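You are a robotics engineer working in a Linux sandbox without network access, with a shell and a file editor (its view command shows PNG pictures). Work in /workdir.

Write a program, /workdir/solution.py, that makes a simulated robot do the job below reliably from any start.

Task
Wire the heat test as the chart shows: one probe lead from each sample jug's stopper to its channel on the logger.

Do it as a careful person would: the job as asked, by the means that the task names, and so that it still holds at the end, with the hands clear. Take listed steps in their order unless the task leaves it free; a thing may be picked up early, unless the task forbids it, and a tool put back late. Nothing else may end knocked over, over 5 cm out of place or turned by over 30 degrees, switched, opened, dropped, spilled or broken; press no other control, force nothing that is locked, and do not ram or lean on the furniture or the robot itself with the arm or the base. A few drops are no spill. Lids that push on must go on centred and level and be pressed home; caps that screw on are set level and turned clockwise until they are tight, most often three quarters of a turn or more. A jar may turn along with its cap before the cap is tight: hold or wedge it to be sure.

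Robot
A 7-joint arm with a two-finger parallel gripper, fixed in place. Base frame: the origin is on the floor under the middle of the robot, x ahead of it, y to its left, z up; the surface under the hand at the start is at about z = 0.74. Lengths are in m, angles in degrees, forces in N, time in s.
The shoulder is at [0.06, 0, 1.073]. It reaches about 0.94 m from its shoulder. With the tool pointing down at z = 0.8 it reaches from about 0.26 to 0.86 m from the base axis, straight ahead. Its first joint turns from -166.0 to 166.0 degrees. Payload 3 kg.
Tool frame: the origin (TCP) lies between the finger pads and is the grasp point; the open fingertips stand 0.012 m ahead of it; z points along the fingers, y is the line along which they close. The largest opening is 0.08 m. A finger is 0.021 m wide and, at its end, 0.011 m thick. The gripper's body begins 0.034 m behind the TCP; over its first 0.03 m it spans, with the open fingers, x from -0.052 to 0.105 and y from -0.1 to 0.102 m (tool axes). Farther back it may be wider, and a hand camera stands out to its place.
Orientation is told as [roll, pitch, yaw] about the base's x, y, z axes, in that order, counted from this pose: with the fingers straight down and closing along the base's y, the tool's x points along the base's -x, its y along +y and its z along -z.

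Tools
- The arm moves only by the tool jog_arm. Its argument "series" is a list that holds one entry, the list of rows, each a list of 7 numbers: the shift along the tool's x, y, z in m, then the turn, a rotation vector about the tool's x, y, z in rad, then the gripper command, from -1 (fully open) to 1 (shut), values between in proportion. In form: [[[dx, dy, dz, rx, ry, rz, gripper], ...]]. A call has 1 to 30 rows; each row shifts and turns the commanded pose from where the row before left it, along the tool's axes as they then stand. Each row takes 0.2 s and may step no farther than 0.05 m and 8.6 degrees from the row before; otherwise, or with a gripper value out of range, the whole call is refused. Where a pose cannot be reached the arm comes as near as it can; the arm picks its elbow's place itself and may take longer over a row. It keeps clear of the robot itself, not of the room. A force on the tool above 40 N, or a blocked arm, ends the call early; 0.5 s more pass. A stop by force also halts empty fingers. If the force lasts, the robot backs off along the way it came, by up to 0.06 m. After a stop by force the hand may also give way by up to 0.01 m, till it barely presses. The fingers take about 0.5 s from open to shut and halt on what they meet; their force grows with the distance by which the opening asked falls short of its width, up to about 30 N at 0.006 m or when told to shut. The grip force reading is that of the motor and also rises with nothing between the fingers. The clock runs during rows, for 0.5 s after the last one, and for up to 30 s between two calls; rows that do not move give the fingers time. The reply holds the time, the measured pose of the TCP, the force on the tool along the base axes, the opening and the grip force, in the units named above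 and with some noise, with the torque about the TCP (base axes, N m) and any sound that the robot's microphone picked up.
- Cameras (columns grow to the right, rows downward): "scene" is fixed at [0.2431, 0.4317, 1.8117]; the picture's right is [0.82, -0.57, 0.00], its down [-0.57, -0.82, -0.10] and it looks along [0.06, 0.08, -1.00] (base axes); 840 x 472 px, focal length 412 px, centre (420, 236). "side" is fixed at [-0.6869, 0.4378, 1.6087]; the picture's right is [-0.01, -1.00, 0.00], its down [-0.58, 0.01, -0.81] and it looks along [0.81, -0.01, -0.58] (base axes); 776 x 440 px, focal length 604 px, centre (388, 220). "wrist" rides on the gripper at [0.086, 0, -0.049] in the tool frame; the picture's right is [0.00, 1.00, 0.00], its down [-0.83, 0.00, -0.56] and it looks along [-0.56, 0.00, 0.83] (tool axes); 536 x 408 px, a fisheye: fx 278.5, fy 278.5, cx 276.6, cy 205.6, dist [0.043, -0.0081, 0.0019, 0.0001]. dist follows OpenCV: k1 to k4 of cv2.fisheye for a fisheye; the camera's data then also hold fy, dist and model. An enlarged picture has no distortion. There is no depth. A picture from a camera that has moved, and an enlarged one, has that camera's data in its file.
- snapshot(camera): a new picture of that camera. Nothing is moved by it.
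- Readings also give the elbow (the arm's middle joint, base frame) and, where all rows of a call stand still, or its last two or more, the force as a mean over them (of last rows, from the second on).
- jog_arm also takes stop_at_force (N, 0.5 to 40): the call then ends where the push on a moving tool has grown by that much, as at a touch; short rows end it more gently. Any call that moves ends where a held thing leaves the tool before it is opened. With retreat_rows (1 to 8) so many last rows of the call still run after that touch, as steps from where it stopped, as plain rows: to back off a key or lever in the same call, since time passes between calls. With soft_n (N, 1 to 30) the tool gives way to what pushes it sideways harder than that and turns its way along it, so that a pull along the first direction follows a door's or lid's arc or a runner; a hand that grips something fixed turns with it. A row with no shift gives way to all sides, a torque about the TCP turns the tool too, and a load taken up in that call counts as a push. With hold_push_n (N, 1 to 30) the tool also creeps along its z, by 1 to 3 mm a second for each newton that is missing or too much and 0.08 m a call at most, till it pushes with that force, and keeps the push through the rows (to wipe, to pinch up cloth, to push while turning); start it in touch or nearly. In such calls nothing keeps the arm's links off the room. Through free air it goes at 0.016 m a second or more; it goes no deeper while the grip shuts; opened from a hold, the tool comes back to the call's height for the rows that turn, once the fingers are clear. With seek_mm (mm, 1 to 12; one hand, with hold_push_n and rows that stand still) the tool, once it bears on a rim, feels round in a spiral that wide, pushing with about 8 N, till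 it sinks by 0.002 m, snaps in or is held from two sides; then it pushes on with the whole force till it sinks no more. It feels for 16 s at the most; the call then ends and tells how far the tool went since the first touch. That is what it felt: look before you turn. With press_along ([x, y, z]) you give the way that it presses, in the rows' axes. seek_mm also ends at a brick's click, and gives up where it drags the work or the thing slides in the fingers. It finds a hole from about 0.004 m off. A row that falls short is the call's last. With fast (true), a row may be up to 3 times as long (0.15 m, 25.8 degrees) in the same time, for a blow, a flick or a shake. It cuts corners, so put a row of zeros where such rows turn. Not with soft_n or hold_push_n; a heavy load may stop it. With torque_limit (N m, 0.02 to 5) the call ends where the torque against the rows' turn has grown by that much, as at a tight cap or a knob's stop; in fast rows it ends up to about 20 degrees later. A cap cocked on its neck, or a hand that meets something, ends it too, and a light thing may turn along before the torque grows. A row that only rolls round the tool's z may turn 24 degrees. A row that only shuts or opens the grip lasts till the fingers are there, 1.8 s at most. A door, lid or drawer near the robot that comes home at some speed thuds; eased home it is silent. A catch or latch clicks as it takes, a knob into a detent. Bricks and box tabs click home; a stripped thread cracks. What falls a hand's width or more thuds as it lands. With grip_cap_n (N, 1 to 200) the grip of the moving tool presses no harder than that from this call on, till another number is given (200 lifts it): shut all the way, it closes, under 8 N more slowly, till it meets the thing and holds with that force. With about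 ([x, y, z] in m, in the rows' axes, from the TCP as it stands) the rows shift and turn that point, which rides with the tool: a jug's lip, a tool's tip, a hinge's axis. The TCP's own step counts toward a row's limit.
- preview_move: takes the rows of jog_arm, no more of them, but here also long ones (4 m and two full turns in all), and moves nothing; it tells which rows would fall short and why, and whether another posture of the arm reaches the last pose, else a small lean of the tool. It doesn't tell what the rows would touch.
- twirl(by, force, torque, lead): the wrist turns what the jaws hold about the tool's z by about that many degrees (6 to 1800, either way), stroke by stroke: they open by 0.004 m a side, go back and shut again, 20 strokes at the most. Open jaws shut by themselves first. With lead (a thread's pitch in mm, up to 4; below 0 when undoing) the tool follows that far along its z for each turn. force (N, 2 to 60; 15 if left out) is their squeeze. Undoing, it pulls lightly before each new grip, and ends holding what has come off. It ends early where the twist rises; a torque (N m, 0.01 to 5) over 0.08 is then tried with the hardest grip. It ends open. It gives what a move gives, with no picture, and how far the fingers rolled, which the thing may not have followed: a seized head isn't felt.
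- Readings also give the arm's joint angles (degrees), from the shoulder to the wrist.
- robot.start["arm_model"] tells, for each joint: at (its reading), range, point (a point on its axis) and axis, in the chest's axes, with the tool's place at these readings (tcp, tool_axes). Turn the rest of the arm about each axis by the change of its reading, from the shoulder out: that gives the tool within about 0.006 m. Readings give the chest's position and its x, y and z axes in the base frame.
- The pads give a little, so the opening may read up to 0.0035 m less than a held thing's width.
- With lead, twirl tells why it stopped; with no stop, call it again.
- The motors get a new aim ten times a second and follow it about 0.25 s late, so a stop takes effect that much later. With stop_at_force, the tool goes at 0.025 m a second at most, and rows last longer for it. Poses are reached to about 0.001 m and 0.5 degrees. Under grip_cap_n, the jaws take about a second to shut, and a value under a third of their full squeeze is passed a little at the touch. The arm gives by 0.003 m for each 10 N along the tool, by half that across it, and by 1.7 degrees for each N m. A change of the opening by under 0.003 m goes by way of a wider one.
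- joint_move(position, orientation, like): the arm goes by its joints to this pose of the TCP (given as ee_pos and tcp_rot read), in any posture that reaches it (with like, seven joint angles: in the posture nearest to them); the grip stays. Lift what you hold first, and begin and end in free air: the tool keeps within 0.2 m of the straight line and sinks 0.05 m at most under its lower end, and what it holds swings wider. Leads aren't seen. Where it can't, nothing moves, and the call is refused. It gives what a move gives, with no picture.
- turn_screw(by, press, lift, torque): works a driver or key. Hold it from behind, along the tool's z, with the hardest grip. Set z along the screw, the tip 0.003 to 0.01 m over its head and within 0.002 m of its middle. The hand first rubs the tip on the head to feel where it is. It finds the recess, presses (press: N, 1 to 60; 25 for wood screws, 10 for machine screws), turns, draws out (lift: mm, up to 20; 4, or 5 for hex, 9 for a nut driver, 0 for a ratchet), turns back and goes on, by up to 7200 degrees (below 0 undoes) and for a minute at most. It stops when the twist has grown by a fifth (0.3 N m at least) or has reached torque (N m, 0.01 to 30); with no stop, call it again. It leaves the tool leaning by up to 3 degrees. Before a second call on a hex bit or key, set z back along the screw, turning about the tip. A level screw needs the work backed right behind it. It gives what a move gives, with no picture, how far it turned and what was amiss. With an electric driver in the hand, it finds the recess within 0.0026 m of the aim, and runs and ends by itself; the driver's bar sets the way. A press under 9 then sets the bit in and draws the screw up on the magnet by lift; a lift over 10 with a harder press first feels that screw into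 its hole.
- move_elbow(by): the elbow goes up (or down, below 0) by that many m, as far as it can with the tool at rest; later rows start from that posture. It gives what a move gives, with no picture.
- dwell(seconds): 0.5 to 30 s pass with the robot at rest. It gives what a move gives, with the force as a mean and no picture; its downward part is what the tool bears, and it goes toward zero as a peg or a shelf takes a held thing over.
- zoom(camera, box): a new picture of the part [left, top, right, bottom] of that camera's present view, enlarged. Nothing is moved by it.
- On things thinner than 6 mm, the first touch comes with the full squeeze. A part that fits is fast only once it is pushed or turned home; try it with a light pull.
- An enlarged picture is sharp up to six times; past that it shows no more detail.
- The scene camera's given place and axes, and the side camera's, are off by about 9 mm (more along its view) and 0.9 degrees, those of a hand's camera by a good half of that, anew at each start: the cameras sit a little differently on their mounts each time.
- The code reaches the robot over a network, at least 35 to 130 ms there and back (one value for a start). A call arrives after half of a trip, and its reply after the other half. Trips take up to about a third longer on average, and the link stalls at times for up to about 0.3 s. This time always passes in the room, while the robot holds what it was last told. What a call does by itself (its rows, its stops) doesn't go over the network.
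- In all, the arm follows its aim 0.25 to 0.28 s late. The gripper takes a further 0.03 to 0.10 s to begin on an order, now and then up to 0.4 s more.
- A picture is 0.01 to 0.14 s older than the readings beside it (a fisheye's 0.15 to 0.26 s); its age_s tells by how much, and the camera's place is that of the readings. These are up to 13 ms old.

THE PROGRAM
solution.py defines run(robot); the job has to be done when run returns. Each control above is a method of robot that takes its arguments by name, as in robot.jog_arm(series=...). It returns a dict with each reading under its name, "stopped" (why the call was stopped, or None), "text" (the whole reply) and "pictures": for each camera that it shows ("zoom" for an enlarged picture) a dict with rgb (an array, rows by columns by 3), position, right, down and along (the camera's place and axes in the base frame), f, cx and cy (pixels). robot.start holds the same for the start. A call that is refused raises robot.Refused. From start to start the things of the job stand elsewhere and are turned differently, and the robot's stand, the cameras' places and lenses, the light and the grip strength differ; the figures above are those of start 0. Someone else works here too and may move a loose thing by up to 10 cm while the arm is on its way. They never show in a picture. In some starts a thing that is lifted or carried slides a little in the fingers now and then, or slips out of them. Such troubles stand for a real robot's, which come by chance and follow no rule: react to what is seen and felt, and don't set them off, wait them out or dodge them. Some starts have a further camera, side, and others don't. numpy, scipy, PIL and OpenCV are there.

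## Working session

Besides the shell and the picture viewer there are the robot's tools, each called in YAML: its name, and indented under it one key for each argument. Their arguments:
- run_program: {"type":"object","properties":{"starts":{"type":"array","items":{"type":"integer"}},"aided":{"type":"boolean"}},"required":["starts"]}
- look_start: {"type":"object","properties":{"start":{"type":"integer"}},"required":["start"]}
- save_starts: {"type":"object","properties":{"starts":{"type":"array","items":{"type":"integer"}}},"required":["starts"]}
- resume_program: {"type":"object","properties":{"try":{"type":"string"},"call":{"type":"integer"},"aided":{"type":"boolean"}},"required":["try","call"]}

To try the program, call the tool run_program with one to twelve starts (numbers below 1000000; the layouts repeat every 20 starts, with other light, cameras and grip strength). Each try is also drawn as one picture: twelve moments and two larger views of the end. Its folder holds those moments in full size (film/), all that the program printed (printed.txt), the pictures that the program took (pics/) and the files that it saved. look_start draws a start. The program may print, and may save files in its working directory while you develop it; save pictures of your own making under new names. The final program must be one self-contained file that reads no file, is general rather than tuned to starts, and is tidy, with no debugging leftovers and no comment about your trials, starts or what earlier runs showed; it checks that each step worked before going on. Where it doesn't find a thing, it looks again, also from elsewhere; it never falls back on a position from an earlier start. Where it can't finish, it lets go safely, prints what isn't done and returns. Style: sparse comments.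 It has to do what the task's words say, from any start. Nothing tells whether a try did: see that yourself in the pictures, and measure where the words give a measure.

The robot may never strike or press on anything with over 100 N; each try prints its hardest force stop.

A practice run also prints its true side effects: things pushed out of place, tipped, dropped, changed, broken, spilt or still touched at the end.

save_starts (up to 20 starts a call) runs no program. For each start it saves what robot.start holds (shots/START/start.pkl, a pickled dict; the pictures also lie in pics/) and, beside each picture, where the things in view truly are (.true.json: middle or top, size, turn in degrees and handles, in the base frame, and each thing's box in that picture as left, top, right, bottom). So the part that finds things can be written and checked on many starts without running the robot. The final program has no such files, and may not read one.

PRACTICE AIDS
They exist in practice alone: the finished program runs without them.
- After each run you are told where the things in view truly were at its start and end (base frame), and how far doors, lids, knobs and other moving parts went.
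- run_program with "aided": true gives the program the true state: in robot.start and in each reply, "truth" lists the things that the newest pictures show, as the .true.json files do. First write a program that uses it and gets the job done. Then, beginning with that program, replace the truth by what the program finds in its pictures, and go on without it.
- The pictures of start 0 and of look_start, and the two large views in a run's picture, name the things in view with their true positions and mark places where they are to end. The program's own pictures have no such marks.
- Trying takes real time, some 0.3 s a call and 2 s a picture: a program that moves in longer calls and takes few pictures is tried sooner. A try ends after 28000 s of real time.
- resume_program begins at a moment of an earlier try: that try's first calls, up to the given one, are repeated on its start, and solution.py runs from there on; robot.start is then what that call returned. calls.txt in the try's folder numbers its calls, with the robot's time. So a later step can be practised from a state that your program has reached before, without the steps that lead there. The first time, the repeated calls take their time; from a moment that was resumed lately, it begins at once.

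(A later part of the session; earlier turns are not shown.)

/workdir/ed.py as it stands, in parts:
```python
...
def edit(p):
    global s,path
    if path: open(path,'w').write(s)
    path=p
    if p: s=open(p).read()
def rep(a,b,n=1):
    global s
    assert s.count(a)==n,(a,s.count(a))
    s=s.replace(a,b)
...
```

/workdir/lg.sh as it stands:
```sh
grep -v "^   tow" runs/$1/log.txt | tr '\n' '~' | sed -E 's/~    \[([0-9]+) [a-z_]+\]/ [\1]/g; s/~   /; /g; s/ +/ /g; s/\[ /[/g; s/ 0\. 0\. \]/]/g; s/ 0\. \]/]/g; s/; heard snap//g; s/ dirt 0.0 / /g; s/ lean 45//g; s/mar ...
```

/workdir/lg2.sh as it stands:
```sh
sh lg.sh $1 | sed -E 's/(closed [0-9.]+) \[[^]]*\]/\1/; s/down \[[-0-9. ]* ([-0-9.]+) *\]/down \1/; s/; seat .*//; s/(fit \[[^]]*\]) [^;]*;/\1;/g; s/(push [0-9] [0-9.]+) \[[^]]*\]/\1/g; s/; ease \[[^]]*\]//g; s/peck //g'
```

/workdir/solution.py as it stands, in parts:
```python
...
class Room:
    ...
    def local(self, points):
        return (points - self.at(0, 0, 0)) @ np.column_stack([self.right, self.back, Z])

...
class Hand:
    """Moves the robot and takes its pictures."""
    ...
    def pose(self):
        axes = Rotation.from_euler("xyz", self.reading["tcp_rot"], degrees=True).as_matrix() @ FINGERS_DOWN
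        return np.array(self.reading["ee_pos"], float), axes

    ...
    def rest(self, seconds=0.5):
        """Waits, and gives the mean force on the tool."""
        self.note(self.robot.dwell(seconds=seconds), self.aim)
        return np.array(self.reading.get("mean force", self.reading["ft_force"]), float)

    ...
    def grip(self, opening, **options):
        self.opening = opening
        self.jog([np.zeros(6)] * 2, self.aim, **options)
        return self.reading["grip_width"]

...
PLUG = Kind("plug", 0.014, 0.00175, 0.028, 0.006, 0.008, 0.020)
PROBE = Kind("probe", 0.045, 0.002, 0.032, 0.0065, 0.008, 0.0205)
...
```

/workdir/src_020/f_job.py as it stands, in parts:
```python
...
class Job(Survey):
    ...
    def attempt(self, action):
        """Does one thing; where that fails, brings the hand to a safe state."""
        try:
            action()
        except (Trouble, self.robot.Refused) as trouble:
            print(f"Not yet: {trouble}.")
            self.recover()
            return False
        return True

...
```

View /workdir/v/a.png

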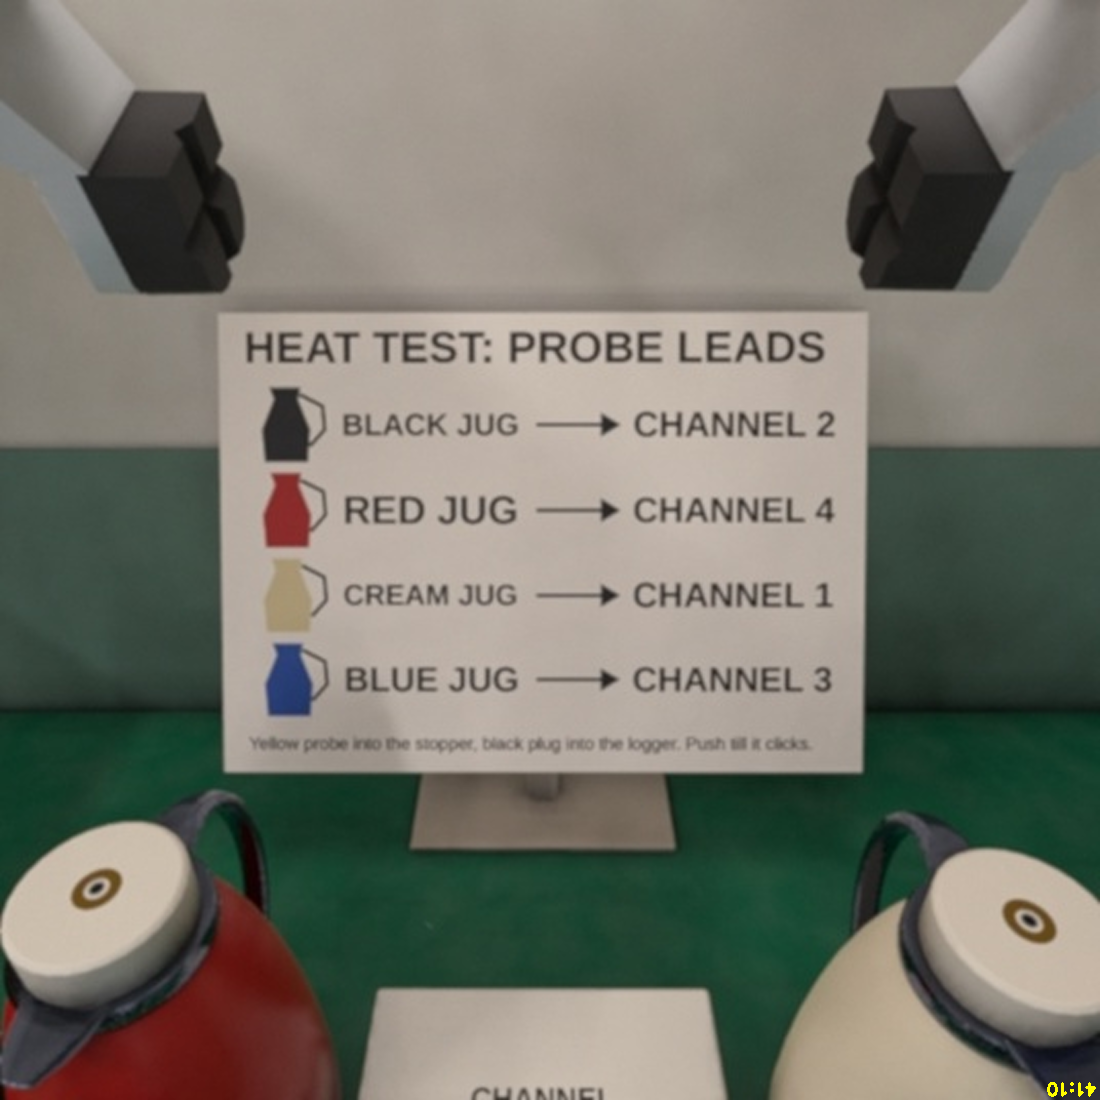

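```bash
cd /workdir; sh lg2.sh 022_start45 | cut -c1-460; echo; sh lg2.sh 022_start49 | tail -6 | cut -c1-400; echo; sh lg2.sh 022_start54 | tail -7 | cut -c1-460
```

```text
 [0 find_logger] [1] [2] [3] [4] [5] [6] [7] [8]; calibrated 8 0.12 [-4.4519 3.1168 -1.9876 3.7354 5.7982 4.0497] [9] [10] [11] [12] [13]
# 58.7 plug 4 [0.108 -0.077] 97 0.75 cost 2.9 [14]; refit 0.76 ; skew 140; pinch (-14, 0.006) open 0.042; down 0.9; closed 0.0103; laid at [0.074 -0.174] 90 [15] [16]
# 107.7 plug 1 [-0.043 -0.052] -116 0.74 cost 3.0 [17]; refit 0.71 ; skew 140; pinch (-14, 0.006) open 0.042; down 0.5; closed 0.0106; laid at [0.018 -0.134] -90 [18] [19]
# 170.2 plug 1 [0.023 -0.136] -96 0.75 cost -0.2 [20]; refit 0.78 ; skew 5; pinch firm open 0.025; down 0.7; closed 0.0101 [21]; m[-38.6 -1.7] [22]; m[-37.04 -0.23]; socket [0.3 0.3]; 0 0 F 6.1; push 1 13.7 [23] [24]
# 244.4 plug 4 [0.078 -0.175] 95 0.76 cost -0.1 [25]; refit 0.8 ; skew 5; pinch firm open 0.025; down 0.7; closed 0.0107 [26]; m[-36.62 0.25] [27]; m[-37.68 -0.8]; socket [0.2 0.6]; 0 0 F 4.5; push 1 13.8 [28] [29]
# 330.0 plug 3 [0.182 -0.186] 95 0.73 cost -0.2 [30]; refit 0.8 ; skew 5; pinch firm open 0.025; down 0.8; closed 0.0105 [31]; m[-37.4 -0.6] [32]; m[-37.9 -1.77]; socket [0.4 0.3]; 0 0 T -0.5; -1 0 T -0.7; 1 0 T 4.9; push 0 8.4; push 1 13.0 [33] [34]; moved probe 3 [0.186 -0.238] [0.183 -0.255] 0.77
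# 456.7 plug 2 [-0.16 -0.113] -89 0.59 cost 3.6 [35]; refit 0.77 ; skew 170; pinch (-7, 0.006) raised open 0.026 dirt 0.1; down 1.7; closed 0.0106; laid at [-0.174 -0.206] -90 [36] [37]
# 505.5 plug 2 [-0.175 -0.201] -121 0.74 cost 0.5 [38]; refit 0.73 ; skew 30; pinch firm open 0.035; down 0.8; closed 0.0102 [39]; m[-34.06 2.68] [40]; m[-35.98 -0.03]; socket [0.4 0.4]; 0 0 F 5.9; push 0 11.2; push 1 13.4 [41] [42]
# 594.7 probe 3 [0.183 -0.255] -182 0.77 cost 1.7 [43]; refit 0.83 ; skew 0; pinch firm open 0.024; down 1.5; closed 0.0116 [44]; m[-32.19 1.86] [45] [46]; m[-34.64 -0.76 44.52 0.71] [1.82 2.42 0.8 ]; fit [-0.7 0.2 0.5]; 0 0 F 6.7; push 1 44.5 [47] [48]; moved probe 4 [0.114 -0.13 ] [0.142 -0.117] 0.75
# 688.0 probe 4 [0.142 -0.117] 47 0.75 cost -0.3 [49]; refit 0.88 ; skew 0; pinch firm open 0.024; down 0.7; closed 0.0115 [50]; m[-34.95 -0.78] [51] [52]; m[-33.48 0.63 46.16 0.76] [1.78 2.42 0.81]; fit [0.7 0.4 0.9]; 0 0 F 6.7; push 1 44.6 [53] [54]
# 785.1 probe 2 [-0.156 -0.166] -77 0.74 cost 2.2 [55]; refit 0.87 ; skew 40; pinch firm open 0.043 dirt 0.02; down 1.5; closed 0.0119 [56]; m[-33.89 -0.17] [2. 2.39] [57] [58]; m[-33.42 0.14 46.82 -0.14] [1.69 2.22 0.8 ]; fit [0.4 1.1 3.5]; 0 0 F 6.2; push 1 44.1 [59] [60]
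# 874.6 probe 1 [-0.066 -0.098] -120 0.76 cost 2.7 [61]; refit 0.73 ; skew 145; pinch (-16, 0.0065) open 0.039; down 1.3; closed 0.0115; laid at [-0.078 -0.158] -90 [62] [63]
# 927.8 probe 1 [-0.08 -0.158] -88 0.79 cost -0.3 [64]; refit 0.87 ; skew 0; pinch firm open 0.024; down 1.4; closed 0.0114 [65]; m[-32.89 1.02] [66] [67]; m[-33.21 0.55 45.84 -1.03] [1.89 1.85 0.83]; fit [0.6 0.1 0.6]; 0 0 T -0.4; -1 0 T -0.5; 1 0 T -0.7; -2 0 T -0.6; 2 0 T -0.6 [68] [69]; m[-31.58 2.22 48.01 2.19] [1.98 2.59 0.83]; fit [2.3 0.5 1.6]; 0 0 F 7.4; push 1 44.3 [70]
All leads are wired as the chart shows.; wall 1609 cpu 75

# 722.7 probe 4 [0.159 -0.222] 67 0.68 cost -0.3 [52]; refit 0.87 ; skew 0; pinch firm open 0.024; down 1.; closed 0.0116 [53]; m[-34.28 -0.03] [54] [55]; m[-33.8 -0.07 44.77 0.13] [1.73 1.77 0.78]; fit [0.1 -0.5 -0.3]; 0 0 F 6.6; push 1 44.3 [56] [57]
# 826.6 probe 1 [-0.111 -0.072] -93 0.58 cost 11.3 [58]; refit 0.58 COVERED ; skew 5; drag [-0.198 -0.105] [-0.198 -0.245]; pinch (-104, 0.00225) open 0.024; down 1.1; closed 0.0001
Not yet: the fingers missed the lead.; recover 0.0001 [-0.198 -0.105 0.017] [59] [60]
# 873.4 probe 1 [-0.115 -0.074] -71 0.64 cost 4.3; drag [-0.183 -0.099] [-0.253 -0.22 ]; pinch (-88, 0.00225) open 0.026; down 1.1; closed 0.0018 [61] [62]; moved probe 1 [-0.115 -0.074] [-0.199 -0.169] 0.65
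# 924.3 probe 1 [-0.199 -0.169] -40 0.65 cost -0.3 [63]; refit 0.87 ; skew 0; pinch firm open 0.024; down 1.2; closed 0.0117 [64]; m[-35.1 -1.11] [65] [66]; m[-34.85 -1.13 43.94 -0.14] [1.56 1.96 0.8 ]; fit [-0.9 -0.5 0.1]; 0 0 F 6.9; push 1 43.9 [67]
All leads are wired as the chart shows.; wall 1580 cpu 75

# 474.6 probe 2 [-0.094 -0.245] -99 0.79 cost -0.2 [37]; refit 0.86 ; skew 10; pinch firm open 0.027; down 0.5; closed 0.0117 [38]; m[-35.19 -1.33] [39] [40]; m[-33.6 -0.09 45.31 -1.05] [1.62 1.82 0.75]; fit [0.2 -0.2 0.8]; 0 0 F 8.2; push 1 44.3 [41] [42]
# 566.8 probe 3 [0.199 -0.221] -175 0.71 cost 1.7 [43]; refit 0.83 ; skew 45; pinch firm open 0.047; down 0.8; closed 0.0116 [44]; m[-24.51 9.31] [45] [46]; m[-34.46 -0.92 45.13 -1. ] [1.87 1.98 0.78]; fit [-0.8 0.6 2.2]; 0 0 F 6.8; push 1 44.4 [47] [48]
# 650.8 probe 1 [-0.058 -0.138] -107 0.77 cost 0.0 [49]; refit 0.86 ; skew 20; pinch firm open 0.031; down 1.8; closed 0.0114 [50]; m[-34.3 -0.52] [51] [52]; m[-34.67 -1.14 44.11 -1.22] [1.47 1.93 0.4 ]; 0 0 F 8.5; push 1 43.6 [53] [54]
# 742.7 probe 4 [0.113 -0.097] 91 0.63 cost 3.3 [55]; refit 0.62 COVERED ; skew 44; drag [0.153 -0.097] [0.178 -0.194]; pinch (-56, 0.00225) open 0.031; down 1.2; closed 0.0025 [56] [57]
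# 803.3 probe 4 [0.118 -0.098] 63 0.41 cost 3.1 [58]; refit 0.49 COVERED ; skew 1; drag [0.201 -0.158] [0.175 -0.255]; pinch (-120, 0.00225) open 0.022; down 0.1; closed 0.0016 [59] [60]; moved probe 4 [0.12 -0.093] [0.125 -0.165] 0.76
# 860.6 probe 4 [0.125 -0.165] 24 0.76 cost -0.3 [61]; refit 0.88 ; skew 0; pinch firm open 0.024; down 1.2; closed 0.0116 [62]; m[-33.37 -0.02] [63] [64]; m[-30.44 1.79 50.1 -1.41] [1.07 1.64 0.83]; fit [2.5 2. 8.3]; m[-34.3 -0.45 45.11 0.28] [1.14 2.03 0.77]; fit [0. -0.3 1.1]; 0 0 F 5.8; push 1 44.1 [66]
All leads are wired as the chart shows.; wall 1381 cpu 70
```

```bash
cd /workdir; cat src/c_see.py src/d_leads.py
```

```text
# ---------------------------------------------------------------- finding the logger and the jugs

def socket_picture(step):
    return rings((0.002, 0.003, SOCKET_RADIUS, 0.0105), (0.25, 0.55, 0.35, 1.0), step)


def locate_logger(view, around, table):
    """The middle of a row of four sockets and the way into them, or None."""
    back = unit(flat(around - view.place))
    sheet = Sheet(flat(around) + (table + SOCKET_HEIGHT) * Z, np.cross(back, Z), -back, 0.6, 0.45, 0.001)
    colours, seen = view.sample(sheet.points())
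    shade = grey(colours)
    score = match(shade, socket_picture(sheet.step)) * seen * (blur(shade, 2) < 0.9 * blur(shade, 9))
    near_best = ndimage.maximum_filter(score, 3)
    best, best_score = None, 0.6
    for a, b in itertools.permutations(peaks(score, 9, 0.5)[:60], 2):
        if a[1] < b[1] and abs(dist(a, b) * sheet.step - 3 * SOCKET_PITCH) < 0.008:
            values = near_best[tuple(np.rint(np.linspace(a, b, 4)).astype(int).T)]
            if values.mean() > best_score and values.min() > 0.45:
                best, best_score = (sheet.point(a[1], a[0]), sheet.point(b[1], b[0])), values.mean()
    return best and ((best[0] + best[1]) / 2, np.cross(Z, unit(best[1] - best[0])))


def socket_pixels(view, room, slack):
    """Where each socket is in the picture, looked for within slack of where it should be."""
    sheet = Sheet(room.logger, room.right, -Z, 0.15 + 2 * slack, 0.03 + 2 * slack, 0.00025)
    colours, seen = view.sample(sheet.points())
    template = socket_picture(sheet.step)
    score = match(grey(colours), template) * ndimage.minimum_filter(seen, len(template))
    expected = np.rint([sheet.pixel(room.socket(i)) for i in range(4)]).astype(int)

    def window(pixel, half):
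        return score[pixel[1] - half:pixel[1] + half + 1, pixel[0] - half:pixel[0] + half + 1]

    wide, narrow = int(slack / sheet.step), 14
    offset = np.rint(refined_peak(sum(window(pixel, wide) for pixel in expected))[0] - wide).astype(int)
    found = []
    for i, pixel in enumerate(expected + offset):
        place, value = refined_peak(window(pixel, narrow))
        if value > 0.7:
            found.append((i, view.project(sheet.point(*(pixel + place - narrow)))))
    return found


def adjust(sightings, room):
    """Fits the logger's place and the camera's mount to sightings of the sockets; gives the mount and the miss."""
    def misses(x):
        room.logger, room.back, room.table = x[6:9].copy(), heading(x[9]), x[8] - SOCKET_HEIGHT
        errors = [x[:3] / [0.005, 0.005, 0.01], x[3:6] / 0.008, [(room.table - NOMINAL_TABLE) / 0.01]]
        for view, found in sightings:
            view.remount(x[:6])
            for i, pixel in found:
                socket = room.socket(i)
                errors.append((view.project(socket) - pixel) / view.focal * dist(socket, view.place) / 0.0002)
        return np.concatenate(errors)

    start = np.r_[np.zeros(6), room.logger, bearing(room.back)]
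    fit = least_squares(misses, start, loss="soft_l1", f_scale=2.0, x_scale=0.01)
    return fit.x[:6], 0.0002 * float(np.sqrt(np.mean(misses(fit.x)[7:] ** 2)))


def stopper_picture(step, size=0.022):
    return rings((0.0024, 0.0045, 0.009, size), (0.25, 0.85, 0.15, 1.0), step)


def locate_stoppers(view, around, room, width, depth, step=0.001):
    """The holes in the stoppers near a point, the clearest first."""
    sheet = Sheet(flat(around) + (room.table + JUG_HEIGHT) * Z, room.right, -room.back, width, depth, step)
    colours, seen = view.sample(sheet.points())
    blue = colours[..., 2]
    score = match(blue, stopper_picture(step)) * seen * (blur(blue, 0.004 / step) < 0.8 * blur(blue, 0.013 / step))
    return [sheet.point(*(refined_peak(score[row - 1:row + 2, col - 1:col + 2])[0] + [col - 1, row - 1]))
            for row, col in peaks(score, int(0.09 / step), 0.78) if min(row, col) > 0]


def jug_colour(view, jug, table):
    facing = bearing(view.place - jug.hole)
    points = [[flat(jug.hole) + np.interp(up, *JUG_PROFILE) * heading(facing + angle) + (table + up) * Z
               for angle in np.linspace(-0.6, 0.6, 12)] for up in np.linspace(0.07, 0.17, 12)]
    colours, seen = view.sample(np.array(points))
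    return np.median(colours[seen], axis=0) if seen.mean() > 0.4 else None


# ---------------------------------------------------------------- reading the chart

def glyph(ink):
    """A sign's ink, cut out and brought to a standard size."""
    rows, cols = np.nonzero(ink > 0.45 * ink.max())
    cut = ink[max(rows.min() - 1, 0):rows.max() + 2, max(cols.min() - 1, 0):cols.max() + 2]
    cut = blur(cv2.resize(cut, (20, 28), interpolation=cv2.INTER_AREA), 1.3)
    return unit((cut - cut.mean()).ravel())


def socket_labels(view, room):
    """The digit under each socket."""
    labels = []
    for i in range(4):
        sheet = Sheet(room.socket(i) - 0.022 * Z, room.right, -Z, 0.026, 0.023, 0.0005)
        shade = grey(view.sample(sheet.points())[0])
        labels.append(glyph(np.clip(1 - shade / np.percentile(shade, 85, axis=1, keepdims=True), 0, 1)))
    return labels


def chart_rows(view, around, room):
    """For each arrow on the chart: the colour of the jug drawn before it and the last sign after it."""
    facing = unit(around - view.place)
    right = unit(room.right - facing * (room.right @ facing))
    colours = view.sample(Sheet(around, right, np.cross(facing, right), 0.56, 0.5, 0.0005).points())[0]
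    darkest = colours.min(-1)
    paper = cv2.morphologyEx(blur(darkest, 1), cv2.MORPH_CLOSE, np.ones((71, 71), np.uint8))
    ink = np.clip(1 - darkest / (paper + 1), 0, 1) * (paper > 0.55 * np.percentile(paper, 85))
    _, labels, stats, _ = cv2.connectedComponentsWithStats((ink > 0.25).astype(np.uint8))
    arrows = []
    for i, (left, top, width, height, _) in enumerate(stats):
        thickness = (labels[top:top + height, left:left + width] == i).sum(0)
        if i and 45 < width < 160 and 2.3 < width / height < 6 and thickness[:int(0.6 * width)].max() < 0.65 * height:
            arrows.append((left, top + height // 2, width))
    columns = [[b for b in arrows if abs(b[0] - a[0]) < a[2] / 2] for a in arrows]
    solid = cv2.erode((ink > 0.2).astype(np.uint8), np.ones((17, 17), np.uint8)) > 0
    rows = []
    for left, row, width in max(columns, key=len, default=[]):
        band = slice(max(row - int(0.3 * width), 0), row + int(0.3 * width))
        after = ink[band, left + width + 2:]
        inked = np.flatnonzero(after.max(0) > 0.55 * after[:, :2 * width].max())
        text = np.split(inked, np.flatnonzero(np.diff(inked) > 0.3 * width) + 1)[0]
        icon = np.flatnonzero(solid[row, :left])
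        if len(text) > 9 and len(icon):
            last = text[np.argmax(np.diff(text) * (text[1:] > text[-1] - 0.4 * width)) + 1:]
            icon = icon[icon > icon[-1] - 0.2 * width]
            rows.append((np.median(colours[row, icon], axis=0), glyph(after[:, max(last[0] - 4, 0):last[-1] + 5])))
    return rows


def hue(colour):
    return np.r_[colour / (colour.sum() + 30), colour.sum() / 1000]


def best_pairs(cost):
    """The cheapest assignment of rows to columns, and by how much the next one is dearer."""
    orders = list(itertools.permutations(range(cost.shape[1]), cost.shape[0]))
    totals = np.array([cost[np.arange(len(cost)), order].sum() for order in orders])
    ranking = np.argsort(totals)
    return orders[ranking[0]], totals[ranking[1]] - totals[ranking[0]] if len(orders) > 1 else np.inf


def read_chart(rows, labels, jugs):
    """The socket for each jug, or None where the reading isn't sure."""
    if len(rows) != len(jugs):
        return None
    likeness = np.array([[sign @ label for label in labels] for _, sign in rows])
    sockets, sign_lead = best_pairs(1 - likeness)
    row_of, colour_lead = best_pairs(np.array([[dist(hue(jug.colour), hue(c)) for c, _ in rows] for jug in jugs]))
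    if sign_lead < 0.15 or colour_lead < 0.15 or likeness[np.arange(len(rows)), sockets].min() < 0.6:
        return None
    return [sockets[row] for row in row_of]


# ---------------------------------------------------------------- finding the leads

@dataclass(frozen=True)
class Kind:
    """Sizes of a lead's end, along its axis from the front of its body."""
    name: str
    pin: float
    pin_radius: float
    body: float
    radius: float
    boot: float
    grip: float


PLUG = Kind("plug", 0.014, 0.00175, 0.028, 0.006, 0.008, 0.020)
PROBE = Kind("probe", 0.045, 0.002, 0.032, 0.0065, 0.008, 0.0205)
CABLE_RADIUS = 0.00225
CABLE_STRIDE = 0.008
STENCIL = (0.1, 0.024)


@dataclass(eq=False)
class End:
    """A plug or probe: where the front of its body is, and the way it points."""
    kind: Kind
    front: np.ndarray
    way: np.ndarray
    score: float = 0.0
    bench: "Bench" = None

    def along(self, distance):
        return self.front + np.multiply.outer(distance, self.way)

    @property
    def middle(self):
        return self.along(-self.kind.body / 2)

    @property
    def tail(self):
        return self.along(-self.kind.body - self.kind.boot)


@functools.lru_cache(None)
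def stencils(kind, step):
    """Weights that pick out an end in each of a bench picture's layers."""
    points = Sheet(np.zeros(3), X, Y, *STENCIL, step).points()
    ahead, aside = points[..., 0] - kind.body / 2, np.abs(points[..., 1])

    def box(rear, front, radius):
        inside = np.clip(np.minimum(ahead - rear, front - ahead) / step + 0.5, 0, 1)
        return inside * np.clip((radius - aside) / step + 0.5, 0, 1)

    def mean(area):
        return area / area.sum()

    tail = -kind.body - kind.boot
    body, boot = box(-kind.body, 0, kind.radius), box(tail, -kind.body, 0.003)
    rim = box(tail - 0.002, 0.005, kind.radius + 0.004) - body
    light = 0.12 * mean(box(tail - 0.012, tail - 0.001, 0.002)) - 0.1 * mean(boot)
    if kind is PLUG:
        weights = {"dark": 0.7 * (body + 2 * boot - rim) / body.sum(),
                   "light": light - 0.12 * mean(box(0.017, 0.027, 0.002))}
    else:
        weights = {"yellow": 0.7 * (body - rim) / body.sum(), "dark": 0.15 * mean(boot), "light": light}
    return {name: layer.astype(np.float32) for name, layer in weights.items()}


class Bench:
    """A picture of the bench top as seen from straight above, sorted into bare green and the things on it."""

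    def __init__(self, view, room, centre, width, depth, step):
        self.sheet = Sheet(flat(centre) + (room.table + 0.006) * Z, room.right, -room.back, width, depth, step)
        self.eye, points = view.place, self.sheet.points()
        self.colours, seen = view.sample(points)
        self.seen = seen & ~self.shaded(room)
        coarse = cv2.resize(self.colours, None, fx=step / 0.003, fy=step / 0.003, interpolation=cv2.INTER_AREA)
        ground = cv2.resize(cv2.medianBlur(coarse.astype(np.uint8), 17), self.sheet.shape[::-1]).astype(np.float32)
        red, green = self.colours[..., 0], self.colours[..., 1]
        self.on_bench = self.seen & (room.local(points)[..., 1] > room.edge) & (greenness(ground) > 0.03)
        self.yellow = np.clip((yellowness(self.colours) - 0.15) / 0.25, 0, 1) * self.seen
        beside = np.maximum(ground[..., 0], self.opened(blur(red, 0.8), 0.012))
        self.light = np.clip((red - beside) / (0.6 * ground[..., 1] + 15), 0, 1) * (1 - self.yellow) * self.seen
        greyer = 1 - np.maximum(greenness(self.colours), 0) / np.maximum(greenness(ground), 0.05)
        darker = 1 - green / (ground[..., 1] + 1)
        self.dark = np.clip(2.5 * (greyer + darker - 0.65), 0, 1) * np.clip((darker + 0.15) / 0.3, 0, 1) * self.on_bench

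    def opened(self, layer, width):
        """A layer without its bright parts that are narrower than a width."""
        size = int(width / self.sheet.step) | 1
        return cv2.morphologyEx(layer.astype(np.float32), cv2.MORPH_OPEN, cv2.getStructuringElement(cv2.MORPH_ELLIPSE, (size, size)))

    def below(self, points):
        """Where raised points show on the sheet."""
        drop = np.maximum(self.eye[2] - points[..., 2:], 0.02)
        return self.eye + (points - self.eye) * (self.eye[2] - self.sheet.origin[2]) / drop

    def shaded(self, room):
        """The part of the sheet that the logger and the jugs hide."""
        circle = np.array([heading(angle) for angle in np.linspace(0, 2 * np.pi, 24)])
        solids = [np.array([room.at(*(LOGGER_SIZE * corner)) for corner in itertools.product((-0.5, 0.5), (0, 1), (0, 1))])]
        solids += [np.vstack([flat(jug.hole) + radius * circle + (room.table + up) * Z for up, radius in zip(*JUG_PROFILE)])
                   for jug in room.jugs]
        mask = np.zeros(self.sheet.shape, np.uint8)
        for solid in solids:
            cv2.fillConvexPoly(mask, cv2.convexHull(self.sheet.pixel(self.below(solid)).astype(np.int32)), 1)
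        return mask > 0

    def at(self, layer, points):
        pixels = self.sheet.pixel(points)
        return ndimage.map_coordinates(layer, [pixels[..., 1], pixels[..., 0]], order=1, output=np.float32)

    def likeness(self, kind, middle, angle, slack):
        """The best place, within slack of a middle, for an end that points one way."""
        way = heading(angle)
        patch = Sheet(middle, way, np.cross(Z, way), STENCIL[0] + 2 * slack, STENCIL[1] + 2 * slack, self.sheet.step)
        corners = self.sheet.pixel(patch.point([0, 1, 0], [0, 0, 1]))
        warp = np.column_stack([corners[1] - corners[0], corners[2] - corners[0], corners[0]])
        score = 0
        for name, weights in stencils(kind, self.sheet.step).items():
            layer = cv2.warpAffine(getattr(self, name), warp, patch.shape[::-1],
                                   flags=cv2.INTER_LINEAR | cv2.WARP_INVERSE_MAP)
            score = score + cv2.matchTemplate(layer, weights, cv2.TM_CCORR)
        place, value = refined_peak(score)
        return End(kind, patch.point(*(place + np.array(weights.shape[::-1]) // 2)) + way * kind.body / 2, way, value)

    def fit(self, kind, middle, about=0.0, within=180):
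        angles = about + np.radians(np.arange(-within, within + 1, 12))
        best = max((self.likeness(kind, middle, angle, 0.012) for angle in angles), key=lambda end: end.score)
        for spread in (5, 2, 1):
            angles = bearing(best.way) + np.radians([-spread, 0, spread])
            best = max((self.likeness(kind, best.middle, angle, 0.003) for angle in angles), key=lambda end: end.score)
        return best

    def ends(self, kind):
        """The plugs or probes that lie here, the clearest first."""
        step = self.sheet.step
        blobs = blur(self.dark if kind is PLUG else self.yellow, 0.005 / step)
        found = []
        for row, col in peaks(blobs, int(0.015 / step), 0.35)[:12]:
            place = self.sheet.point(col, row)
            if all(dist(place, end.middle) > 0.012 for end in found):
                found.append(self.fit(kind, place))
        found.sort(key=lambda end: -end.score)
        return [end for i, end in enumerate(found)
                if end.score > 0.38 and all(dist(end.middle, other.middle) > 0.01 for other in found[:i])]

    def covered(self, end):
        """Whether a cable lies on an end's body."""
        kind = end.kind
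        top = Sheet(end.middle, end.way, np.cross(Z, end.way), kind.body - 0.004, 2 * kind.radius - 0.004, 0.0005)
        other = (1 - self.yellow) * self.seen if kind is PROBE else self.light
        return (self.at(other, top.points()) > 0.5).mean() > 0.03

    def follow(self, end, steps=95):
        """Smooth, light lines from an end's tail: for each step the places, headings, costs and forerunners."""
        ridge = np.clip(2.2 * (blur(self.light, 0.0012 / self.sheet.step) - blur(self.light, 0.005 / self.sheet.step)), 0, 1)
        bends = np.radians([0, 5, -5, 11, -11, 19, -19, 30, -30, 45, -45, 165, -165, 175, -175])
        bend_costs = np.minimum((bends / 0.45) ** 2, 6)
        trail = [(end.tail[None], np.array([bearing(-end.way)]), np.zeros(1), np.zeros(1, int))]
        for _ in range(steps):
            places, angles, costs, _ = trail[-1]
            before = np.repeat(np.arange(len(places)), len(bends))
            angles = (angles[:, None] + bends).ravel()
            ways = CABLE_STRIDE * np.column_stack([np.cos(angles), np.sin(angles), 0 * angles])
            strength = np.minimum(self.at(ridge, places[before] + ways), self.at(ridge, places[before] + ways / 2))
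            places = places[before] + ways
            costs = (costs[:, None] + bend_costs).ravel() + 2 * np.clip(1 - strength / 0.7, 0, 1) ** 2
            order = np.argsort(costs)[:4000]
            cells = np.rint(np.column_stack([places[order, :2] / 0.003, angles[order] % (2 * np.pi) / 0.2])).astype(int)
            keep = order[np.sort(np.unique(cells @ [1 << 24, 1 << 8, 1], return_index=True)[1])[:500]]
            trail.append((places[keep], angles[keep], costs[keep], before[keep]))
        return trail

    def litter(self, end, steps=7):
        """Maps of all else that lies about an end and its cable, and of what of it stands higher than a cable."""
        own, step = np.zeros(self.sheet.shape, np.uint8), self.sheet.step
        for line, width in (([end.along(end.kind.pin), end.front], 0.008), ([end.tail, *self.cable(end, steps)], 0.011)):
            cv2.polylines(own, [np.rint(self.sheet.pixel(line)).astype(np.int32)], False, 1, int(width / step))
        corners = [end.along(along) + aside * (end.kind.radius + 0.0025) * np.cross(Z, end.way)
                   for along in (0.003, -end.kind.body - end.kind.boot) for aside in (-1, 1)]
        cv2.fillConvexPoly(own, cv2.convexHull(np.rint(self.sheet.pixel(corners)).astype(np.int32)), 1)
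        others = self.on_bench & (own == 0)
        tall = np.clip((self.opened(np.maximum(self.yellow, self.dark) * others, 0.007) - 0.3) / 0.4, 0, 1)
        return np.maximum(np.clip((blur(self.light * others, 0.001 / step) - 0.25) / 0.4, 0, 1), tall), tall

    def cable(self, end, steps):
        """Points along the first stretch of an end's cable."""
        trail, index, points = self.follow(end, steps + 4), 0, []
        for places, _, _, before in trail[::-1]:
            points.append(places[index])
            index = before[index]
        return np.array(points[::-1][:steps])


def link_cost(trail, probe):
    """How poorly a traced cable of about a lead's length runs into a probe's tail."""
    return min((costs + (np.linalg.norm(places - probe.tail, axis=1) / 0.008) ** 2
                + 4 * (1 - np.cos(angles - bearing(probe.way)))).min() for places, angles, costs, _ in trail[60:])


def side_by_side_cost(plug, probe):
    offset = probe.tail - plug.tail
    return min(abs(offset @ plug.way) / 0.004 + np.linalg.norm(offset) / 0.02 + 12 * dist(plug.way, probe.way), 22)


def bench_edge(view, room):
    """How far in front of the logger the green top ends."""
    sheet = Sheet(room.at(0, -0.25, 0), room.right, -room.back, 0.5, 0.4, 0.002)
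    colours, seen = view.sample(sheet.points())
    green = ((greenness(colours) > 0.05) & seen).mean(1)
    return room.local(sheet.point(0, np.argmax(np.cumsum(green - 0.5))))[1]
```

```bash
cd /workdir; python - <<'E'
import glob,re
for f in sorted(glob.glob('runs/0[12]*/log.txt')):
    if int(f[5:8])<15: continue
    t=open(f).read()
    for blk in t.split('\n# ')[1:]:
        m=re.search(r'closed ([0-9.]+)',blk); s=re.search(r'skew (\d+)',blk); p=re.search(r'pinch (.*?) +open ([0-9.]+)',blk)
        if p and s and (float(p.group(2))>0.055 or (m and float(m.group(1))>0.014)):
            ny=re.search(r'Not yet: (.*)',blk)
            print(f[5:16], blk.split()[1], 'skew',s.group(1), p.group(1), p.group(2), 'closed', m and m.group(1), 'laid' if 'laid at' in blk else '', ny.group(1) if ny else '')
E
echo; grep -h "Not yet" runs/0{19,20,21,22}_*/log.txt | sort | uniq -c; grep -c "thud" runs/0{19,20,21,22}_*/log.txt | grep -v ":0"
```

```text
015_start3/ plug skew 85 False skew 85 0.068 closed 0.0102 laid 
015_start3/ plug skew 65 False skew 65 0.068 closed 0.0278 laid 
019_start3/ plug skew 85 (-14, 0.006) 0.067 closed 0.0481 laid 
019_start5/ plug skew 120 (-14, 0.006) 0.066 closed 0.0281 laid 
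019_start9/ plug skew 61 (-14, 0.006) 0.066 closed 0.0278 laid 
019_start9/ plug skew 119 (-14, 0.006) 0.066 closed 0.0103 laid 
019_start9/ probe skew 61 (-16, 0.0065) 0.068 closed 0.0319 laid 
020_start24 plug skew 120 (-14, 0.006) 0.066 closed 0.0107 laid 
020_start24 probe skew 112 (-16, 0.0065) 0.068 closed 0.0031  the fingers missed the lead.
020_start28 plug skew 83 (-14, 0.006) 0.067 closed 0.0481 laid 
021_start34 plug skew 125 (-14, 0.006) 0.058 closed 0.0272 laid 
021_start35 plug skew 110 (-14, 0.006) 0.067 closed 0.0106 laid 
021_start35 probe skew 65 (-16, 0.0065) 0.08 closed 0.0317 laid 
021_start36 plug skew 125 (-14, 0.006) 0.058 closed 0.028 laid 
021_start37 plug skew 60 (-14, 0.006) 0.066 closed 0.028 laid 
021_start39 plug skew 120 (-14, 0.006) 0.066 closed 0.0102 laid 
021_start50 plug skew 55 (-14, 0.006) 0.058 closed 0.0269 laid 
022_start40 probe skew 115 (-16, 0.0065) 0.08 closed 0.0117 laid 
022_start41 plug skew 80 (-7, 0.006) 0.069 closed None  the hand can't get down to the bench.
022_start41 plug skew 85 (-7, 0.006) 0.069 closed 0.0483  the lead has slipped out of the fingers.
022_start43 plug skew 100 (-14, 0.006) 0.067 closed 0.0116 laid 
022_start43 probe skew 115 (-16, 0.0065) 0.08 closed 0.0317 laid 
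022_start47 plug skew 45 firm 0.046 closed 0.0264 laid 
022_start49 plug skew 60 (-14, 0.006) 0.066 closed 0.0276 laid 
022_start49 plug skew 115 (-14, 0.006) 0.067 closed 0.0104 laid 
022_start54 plug skew 125 (-14, 0.006) 0.058 closed 0.0106 laid 

      1 Not yet: a plug has come out.
      2 Not yet: a probe had to be pressed home again.
      1 Not yet: the end sits badly in the fingers.
      5 Not yet: the fingers missed the lead.
      1 Not yet: the hand can't get down to the bench.
      2 Not yet: the hand met something on its way down.
      1 Not yet: the lead has slipped out of the fingers.
      2 Not yet: the probe doesn't go in.
      1 Not yet: the stopper isn't where it was.
runs/022_start41/log.txt:1
```

```bash
cd /workdir; cat mk.sh dev_tail.py; cat ed.py
```

```text
cd /workdir; cat src/[a-y]_*.py dev_tail.py > solution.py; python -c "import solution"


_run = run
def run(robot):
    import pickle, sys, os, builtins, time
    np.set_printoptions(precision=4, suppress=True, linewidth=160)
    os.makedirs('views', exist_ok=True)
    log = open('log.txt', 'w')
    def say(*a, **k):
        builtins.print(*a, file=log, flush=True)
        if not str(a[0]).startswith(('  ', '#')): builtins.print(*a)
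    globals()['print'] = say
    old = Hand.picture; n = [0]
    def picture(self, *a):
        v = old(self, *a); f = sys._getframe(1); tag = f.f_code.co_name; job = f.f_locals.get('self')
        d = dict(v.__dict__); d['rgb'] = v.rgb.astype(np.uint8); r = self.room
        held = getattr(job, 'held', None)
        pickle.dump({'view': d, 'mount': self.mount, 'args': a, 'time': self.reading['time'],
                     'room': (r.table, r.logger, r.back, r.edge, [(j.hole, j.colour, j.channel, j.wired) for j in r.jugs]),
                     'held': held and (held.kind.name, held.front, held.way),
                     'leads': [({k.name: (e.front, e.way) for k, e in l.ends.items()}, l.jug.channel, [k.name for k in l.seated]) for l in getattr(job, 'leads', [])]},
                    open(f'views/{n[0]:03d}_{tag}.pkl', 'wb'))
        cv2.imwrite(f'views/{n[0]:03d}_{tag}.jpg', d['rgb'][..., ::-1]); say(f'    [{n[0]} {tag}]'); n[0] += 1
        return v
    Hand.picture = picture
    t = time.time()
    try: _run(robot)
    except Exception as e:
        import traceback
        say('   ' + traceback.format_exc()); say('CRASH', repr(e)[:150])
    finally: say('   wall', round(time.time() - t), 'cpu', round(time.process_time()))
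path=None; s=''
def edit(p):
    global s,path
    if path: open(path,'w').write(s)
    path=p
    if p: s=open(p).read()
def rep(a,b,n=1):
    global s
    assert s.count(a)==n,(a,s.count(a))
    s=s.replace(a,b)
def between(a,b,new):
    global s
    i=s.index(a); j=s.index(b,i); s=s[:i]+new+s[j:]
```

```bash
cd /workdir; cp -r src src_022; python - <<'E'
from ed import *
edit('src/f_job.py')
rep("except (Trouble, self.robot.Refused) as trouble:","except (Trouble, self.robot.Refused, ValueError, IndexError, cv2.error) as trouble:")
edit(None)
E
cat > fault_tail.py <<'E'


def _fumble(hand):
    print("   FUMBLE at", hand.room.local(hand.pose()[0]).round(3))
    hand.grip(0.024); hand.rest(1.0); hand.grip(0.0)

_carry, _tow, _count = Job.carry, Hand.tow, {PLUG: 0, PROBE: 0, 'mid': False}
def carry(self, lead, kind):
    _count[kind] += 1
    _count['mid'] = kind is PROBE and _count[kind] == 4
    side = _carry(self, lead, kind)
    if (kind, _count[kind]) in ((PLUG, 3), (PROBE, 1)):
        _fumble(self.hand)
    return side
def tow(self, place, axes, q):
    if _count['mid'] and self.pose()[0][2] > self.room.table + 0.24:
        _count['mid'] = False
        _fumble(self)
    return _tow(self, place, axes, q)
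Job.carry, Hand.tow = carry, tow
E
cat src/[a-y]_*.py dev_tail.py fault_tail.py > solution.py; python -c "import solution"
```

```text
(no output)
```

run_program:
  starts: [0,2,6,12]

```text
start 0: the program ran to its end; ended at 1449 s after 941 calls; force stops 0; side effects: none; picture: runs/023_start0/film.png
truly, at the start (base frame, m): probe lead middle [0.082, 0.586, 0.743]; temperature probe middle [0.221, 0.435, 0.746], turned 49.0 degrees; jack plug middle [0.239, 0.486, 0.746], turned 49.0 degrees; probe lead middle [0.07, 0.678, 0.743]; temperature probe middle [0.236, 0.57, 0.746], turned 51.0 degrees; jack plug middle [0.251, 0.622, 0.746], turned 76.0 degrees; probe lead middle [0.432, 0.225, 0.743]; temperature probe middle [0.255, 0.34, 0.746], turned 52.0 degrees; jack plug middle [0.313, 0.36, 0.746], turned 44.0 degrees; probe lead middle [0.481, 0.247, 0.743]; temperature probe middle [0.378, 0.426, 0.746], turned -157.0 degrees; jack plug middle [0.433, 0.424, 0.746], turned -157.0 degrees; sample jug middle [0.711, 0.349, 0.862], turned -129.0 degrees; sample jug middle [0.594, 0.459, 0.862], turned -135.0 degrees
truly, at the end (base frame, m): probe lead middle [0.254, 0.641, 0.882]; temperature probe middle [0.192, 0.792, 0.982], turned 110.0 degrees; jack plug middle [0.402, 0.544, 0.776], turned -45.0 degrees; probe lead middle [0.389, 0.546, 0.915]; temperature probe middle [0.581, 0.445, 0.982], turned -71.0 degrees; jack plug middle [0.374, 0.572, 0.776], turned 138.0 degrees; probe lead middle [0.543, 0.37, 0.846]; temperature probe middle [0.699, 0.334, 0.982], turned 51.0 degrees; jack plug middle [0.431, 0.515, 0.776], turned 56.0 degrees; probe lead middle [0.378, 0.53, 0.845]; temperature probe middle [0.329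, 0.696, 0.982], turned 35.0 degrees; jack plug middle [0.459, 0.487, 0.776], turned 134.0 degrees; sample jug middle [0.594, 0.459, 0.862], turned -135.0 degrees; sample jug middle [0.342, 0.71, 0.862], turned -135.0 degrees
Not yet: the end has slipped out of the fingers.
Not yet: the end has slipped out of the fingers.
Not yet: the lead has slipped out of the fingers.
All leads are wired as the chart shows.

start 2: the program ran to its end; ended at 4591 s after 3077 calls; force stops 1, the hardest at 40 N; side effects: none; picture: runs/023_start2/film.png
truly, at the start (base frame, m): probe lead middle [-0.016, 0.513, 0.732]; temperature probe middle [0.144, 0.387, 0.746], turned -118.0 degrees; jack plug middle [0.153, 0.442, 0.746], turned -118.0 degrees; probe lead middle [0.1, 0.585, 0.742]; temperature probe middle [0.242, 0.437, 0.746], turned -130.0 degrees; jack plug middle [0.261, 0.489, 0.746], turned 82.0 degrees; probe lead middle [0.444, 0.093, 0.743]; temperature probe middle [0.299, 0.238, 0.746], turned -145.0 degrees; jack plug middle [0.352, 0.254, 0.746], turned 33.0 degrees; probe lead middle [0.446, 0.184, 0.743]; temperature probe middle [0.373, 0.37, 0.746], turned 24.0 degrees; jack plug middle [0.426, 0.373, 0.746], turned 18.0 degrees; sample jug middle [0.559, 0.429, 0.862], turned -133.0 degrees; sample jug middle [0.684, 0.319, 0.862], turned -134.0 degrees
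truly, at the end (base frame, m): probe lead middle [0.233, 0.607, 0.831]; temperature probe middle [0.178, 0.749, 0.991], turned 80.0 degrees; jack plug middle [0.366, 0.508, 0.776], turned -45.0 degrees; probe lead middle [0.43, 0.517, 0.877]; temperature probe middle [0.546, 0.415, 0.982], turned -141.0 degrees; jack plug middle [0.338, 0.536, 0.776], turned 135.0 degrees; probe lead middle [0.536, 0.345, 0.842]; temperature probe middle [0.671, 0.306, 0.982], turned 52.0 degrees; jack plug middle [0.395, 0.48, 0.776], turned -46.0 degrees; probe lead middle [0.387, 0.277, 0.76]; temperature probe middle [0.5, 0.272, 0.746], turned 7.0 degrees; jack plug middle [0.423, 0.452, 0.776], turned 133.0 degrees; sample jug middle [0.559, 0.429, 0.862], turned -133.0 degrees; sample jug middle [0.307, 0.675, 0.862], turned -135.0 degrees
Not yet: the end has slipped out of the fingers.
Not yet: the stopper's hole can't be seen.
Not yet: the lead has slipped out of the fingers.
Not yet: the fingers missed the lead.
Not yet: the fingers missed the lead.
Not yet: the lead is caught.
Not yet: the lead has slipped out of the fingers.
Not yet: the lead is caught.
Not yet: the stopper's hole can't be seen.
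Not yet: the stopper's hole can't be seen.
Not yet: the stopper's hole can't be seen.
Not yet: the stopper's hole can't be seen.
Not yet: the lead has slipped out of the fingers.
Not yet: the lead has slipped out of the fingers.
Not yet: the stopper's hole can't be seen.
Not yet: the stopper's hole can't be seen.
Not yet: the stopper's hole can't be seen.
Not yet: the stopper's hole can't be seen.
Not yet: the stopper's hole can't be seen.
Not yet: the stopper's hole can't be seen.
Not yet: the stopper's hole can't be seen.
Not yet: the stopper's hole can't be seen.
Not yet: the stopper's hole can't be seen.
Not yet: the fingers missed the lead.
Not done: the probe for channel 2 isn't in.
Not done: the probe for channel 4 isn't in.

start 6: the program ran to its end; ended at 3492 s after 2212 calls; force stops 0; side effects: none; picture: runs/023_start6/film.png
truly, at the start (base frame, m): probe lead middle [0.069, 0.414, 0.716]; temperature probe middle [0.232, 0.3, 0.746], turned -113.0 degrees; jack plug middle [0.236, 0.355, 0.746], turned -112.0 degrees; probe lead middle [0.145, 0.582, 0.742]; temperature probe middle [0.267, 0.418, 0.746], turned -138.0 degrees; jack plug middle [0.292, 0.467, 0.746], turned 75.0 degrees; probe lead middle [0.581, 0.044, 0.742]; temperature probe middle [0.444, 0.14, 0.746], turned -103.0 degrees; jack plug middle [0.466, 0.191, 0.746], turned -117.0 degrees; probe lead middle [0.552, 0.207, 0.742]; temperature probe middle [0.373, 0.307, 0.746], turned -128.0 degrees; jack plug middle [0.418, 0.338, 0.746], turned -134.0 degrees; sample jug middle [0.393, 0.605, 0.862], turned -138.0 degrees; sample jug middle [0.632, 0.349, 0.862], turned -135.0 degrees; sample jug middle [0.282, 0.726, 0.862], turned -137.0 degrees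; sample jug middle [0.746, 0.236, 0.862], turned -136.0 degrees
truly, at the end (base frame, m): probe lead middle [0.278, 0.527, 0.748]; temperature probe middle [0.315, 0.591, 0.747], turned -8.0 degrees; jack plug middle [0.437, 0.437, 0.776], turned -45.0 degrees; probe lead middle [0.509, 0.332, 0.834]; temperature probe middle [0.619, 0.336, 0.982], turned -123.0 degrees; jack plug middle [0.409, 0.465, 0.776], turned 136.0 degrees; probe lead middle [0.323, 0.525, 0.828]; temperature probe middle [0.268, 0.713, 0.982], turned -4.0 degrees; jack plug middle [0.493, 0.381, 0.776], turned 132.0 degrees; probe lead middle [0.607, 0.256, 0.838]; temperature probe middle [0.732, 0.223, 0.982], turned 40.0 degrees; jack plug middle [0.465, 0.409, 0.776], turned 138.0 degrees; sample jug middle [0.632, 0.349, 0.862], turned -135.0 degrees; sample jug middle [0.393, 0.605, 0.862], turned -138.0 degrees
Not yet: the end has slipped out of the fingers.
Not yet: the end has slipped out of the fingers.
Not yet: the lead has slipped out of the fingers.
Not yet: the fingers missed the lead.
Not yet: the fingers missed the lead.
Not yet: the fingers missed the lead.
Not yet: the fingers missed the lead.
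Not yet: the fingers missed the lead.
Not done: the probe for channel 4 isn't in.

start 12: the program ran to its end; ended at 3936 s after 2557 calls; force stops 1, the hardest at 40 N; side effects: none; picture: runs/023_start12/film.png
truly, at the start (base frame, m): probe lead middle [0.012, 0.547, 0.742]; temperature probe middle [0.176, 0.425, 0.746], turned -121.0 degrees; jack plug middle [0.187, 0.479, 0.746], turned 93.0 degrees; probe lead middle [0.164, 0.602, 0.742]; temperature probe middle [0.281, 0.457, 0.746], turned -160.0 degrees; jack plug middle [0.321, 0.494, 0.746], turned 128.0 degrees; probe lead middle [0.374, 0.109, 0.715]; temperature probe middle [0.271, 0.278, 0.746], turned 20.0 degrees; jack plug middle [0.327, 0.278, 0.746], turned 19.0 degrees; probe lead middle [0.555, 0.21, 0.742]; temperature probe middle [0.405, 0.32, 0.746], turned -117.0 degrees; jack plug middle [0.439, 0.363, 0.746], turned -132.0 degrees; sample jug middle [0.597, 0.385, 0.862], turned -135.0 degrees; sample jug middle [0.713, 0.273, 0.862], turned -136.0 degrees
truly, at the end (base frame, m): probe lead middle [0.256, 0.543, 0.753]; temperature probe middle [0.337, 0.759, 0.747], turned 32.0 degrees; jack plug middle [0.402, 0.473, 0.776], turned -45.0 degrees; probe lead middle [0.219, 0.584, 0.84]; temperature probe middle [0.21, 0.727, 0.982], turned -117.0 degrees; jack plug middle [0.372, 0.5, 0.776], turned -53.0 degrees; probe lead middle [0.576, 0.302, 0.851]; temperature probe middle [0.699, 0.26, 0.982], turned 73.0 degrees; jack plug middle [0.431, 0.445, 0.776], turned -45.0 degrees; probe lead middle [0.309, 0.52, 0.834]; temperature probe middle [0.329, 0.626, 0.982], turned 39.0 degrees; jack plug middle [0.459, 0.416, 0.776], turned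 132.0 degrees; sample jug middle [0.342, 0.639, 0.862], turned -135.0 degrees; sample jug middle [0.597, 0.385, 0.862], turned -135.0 degrees
Not yet: the end has slipped out of the fingers.
Not yet: the end has slipped out of the fingers.
Not yet: the fingers missed the lead.
Not yet: the fingers missed the lead.
Not yet: the lead has slipped out of the fingers.
Not yet: the fingers missed the lead.
Not yet: the fingers missed the lead.
Not yet: the fingers missed the lead.
Not yet: the fingers missed the lead.
Not yet: the fingers missed the lead.
Not yet: the fingers missed the lead.
Not yet: the fingers missed the lead.
Not yet: the fingers missed the lead.
Not yet: the fingers missed the lead.
Not done: the probe for channel 1 isn't in.
```

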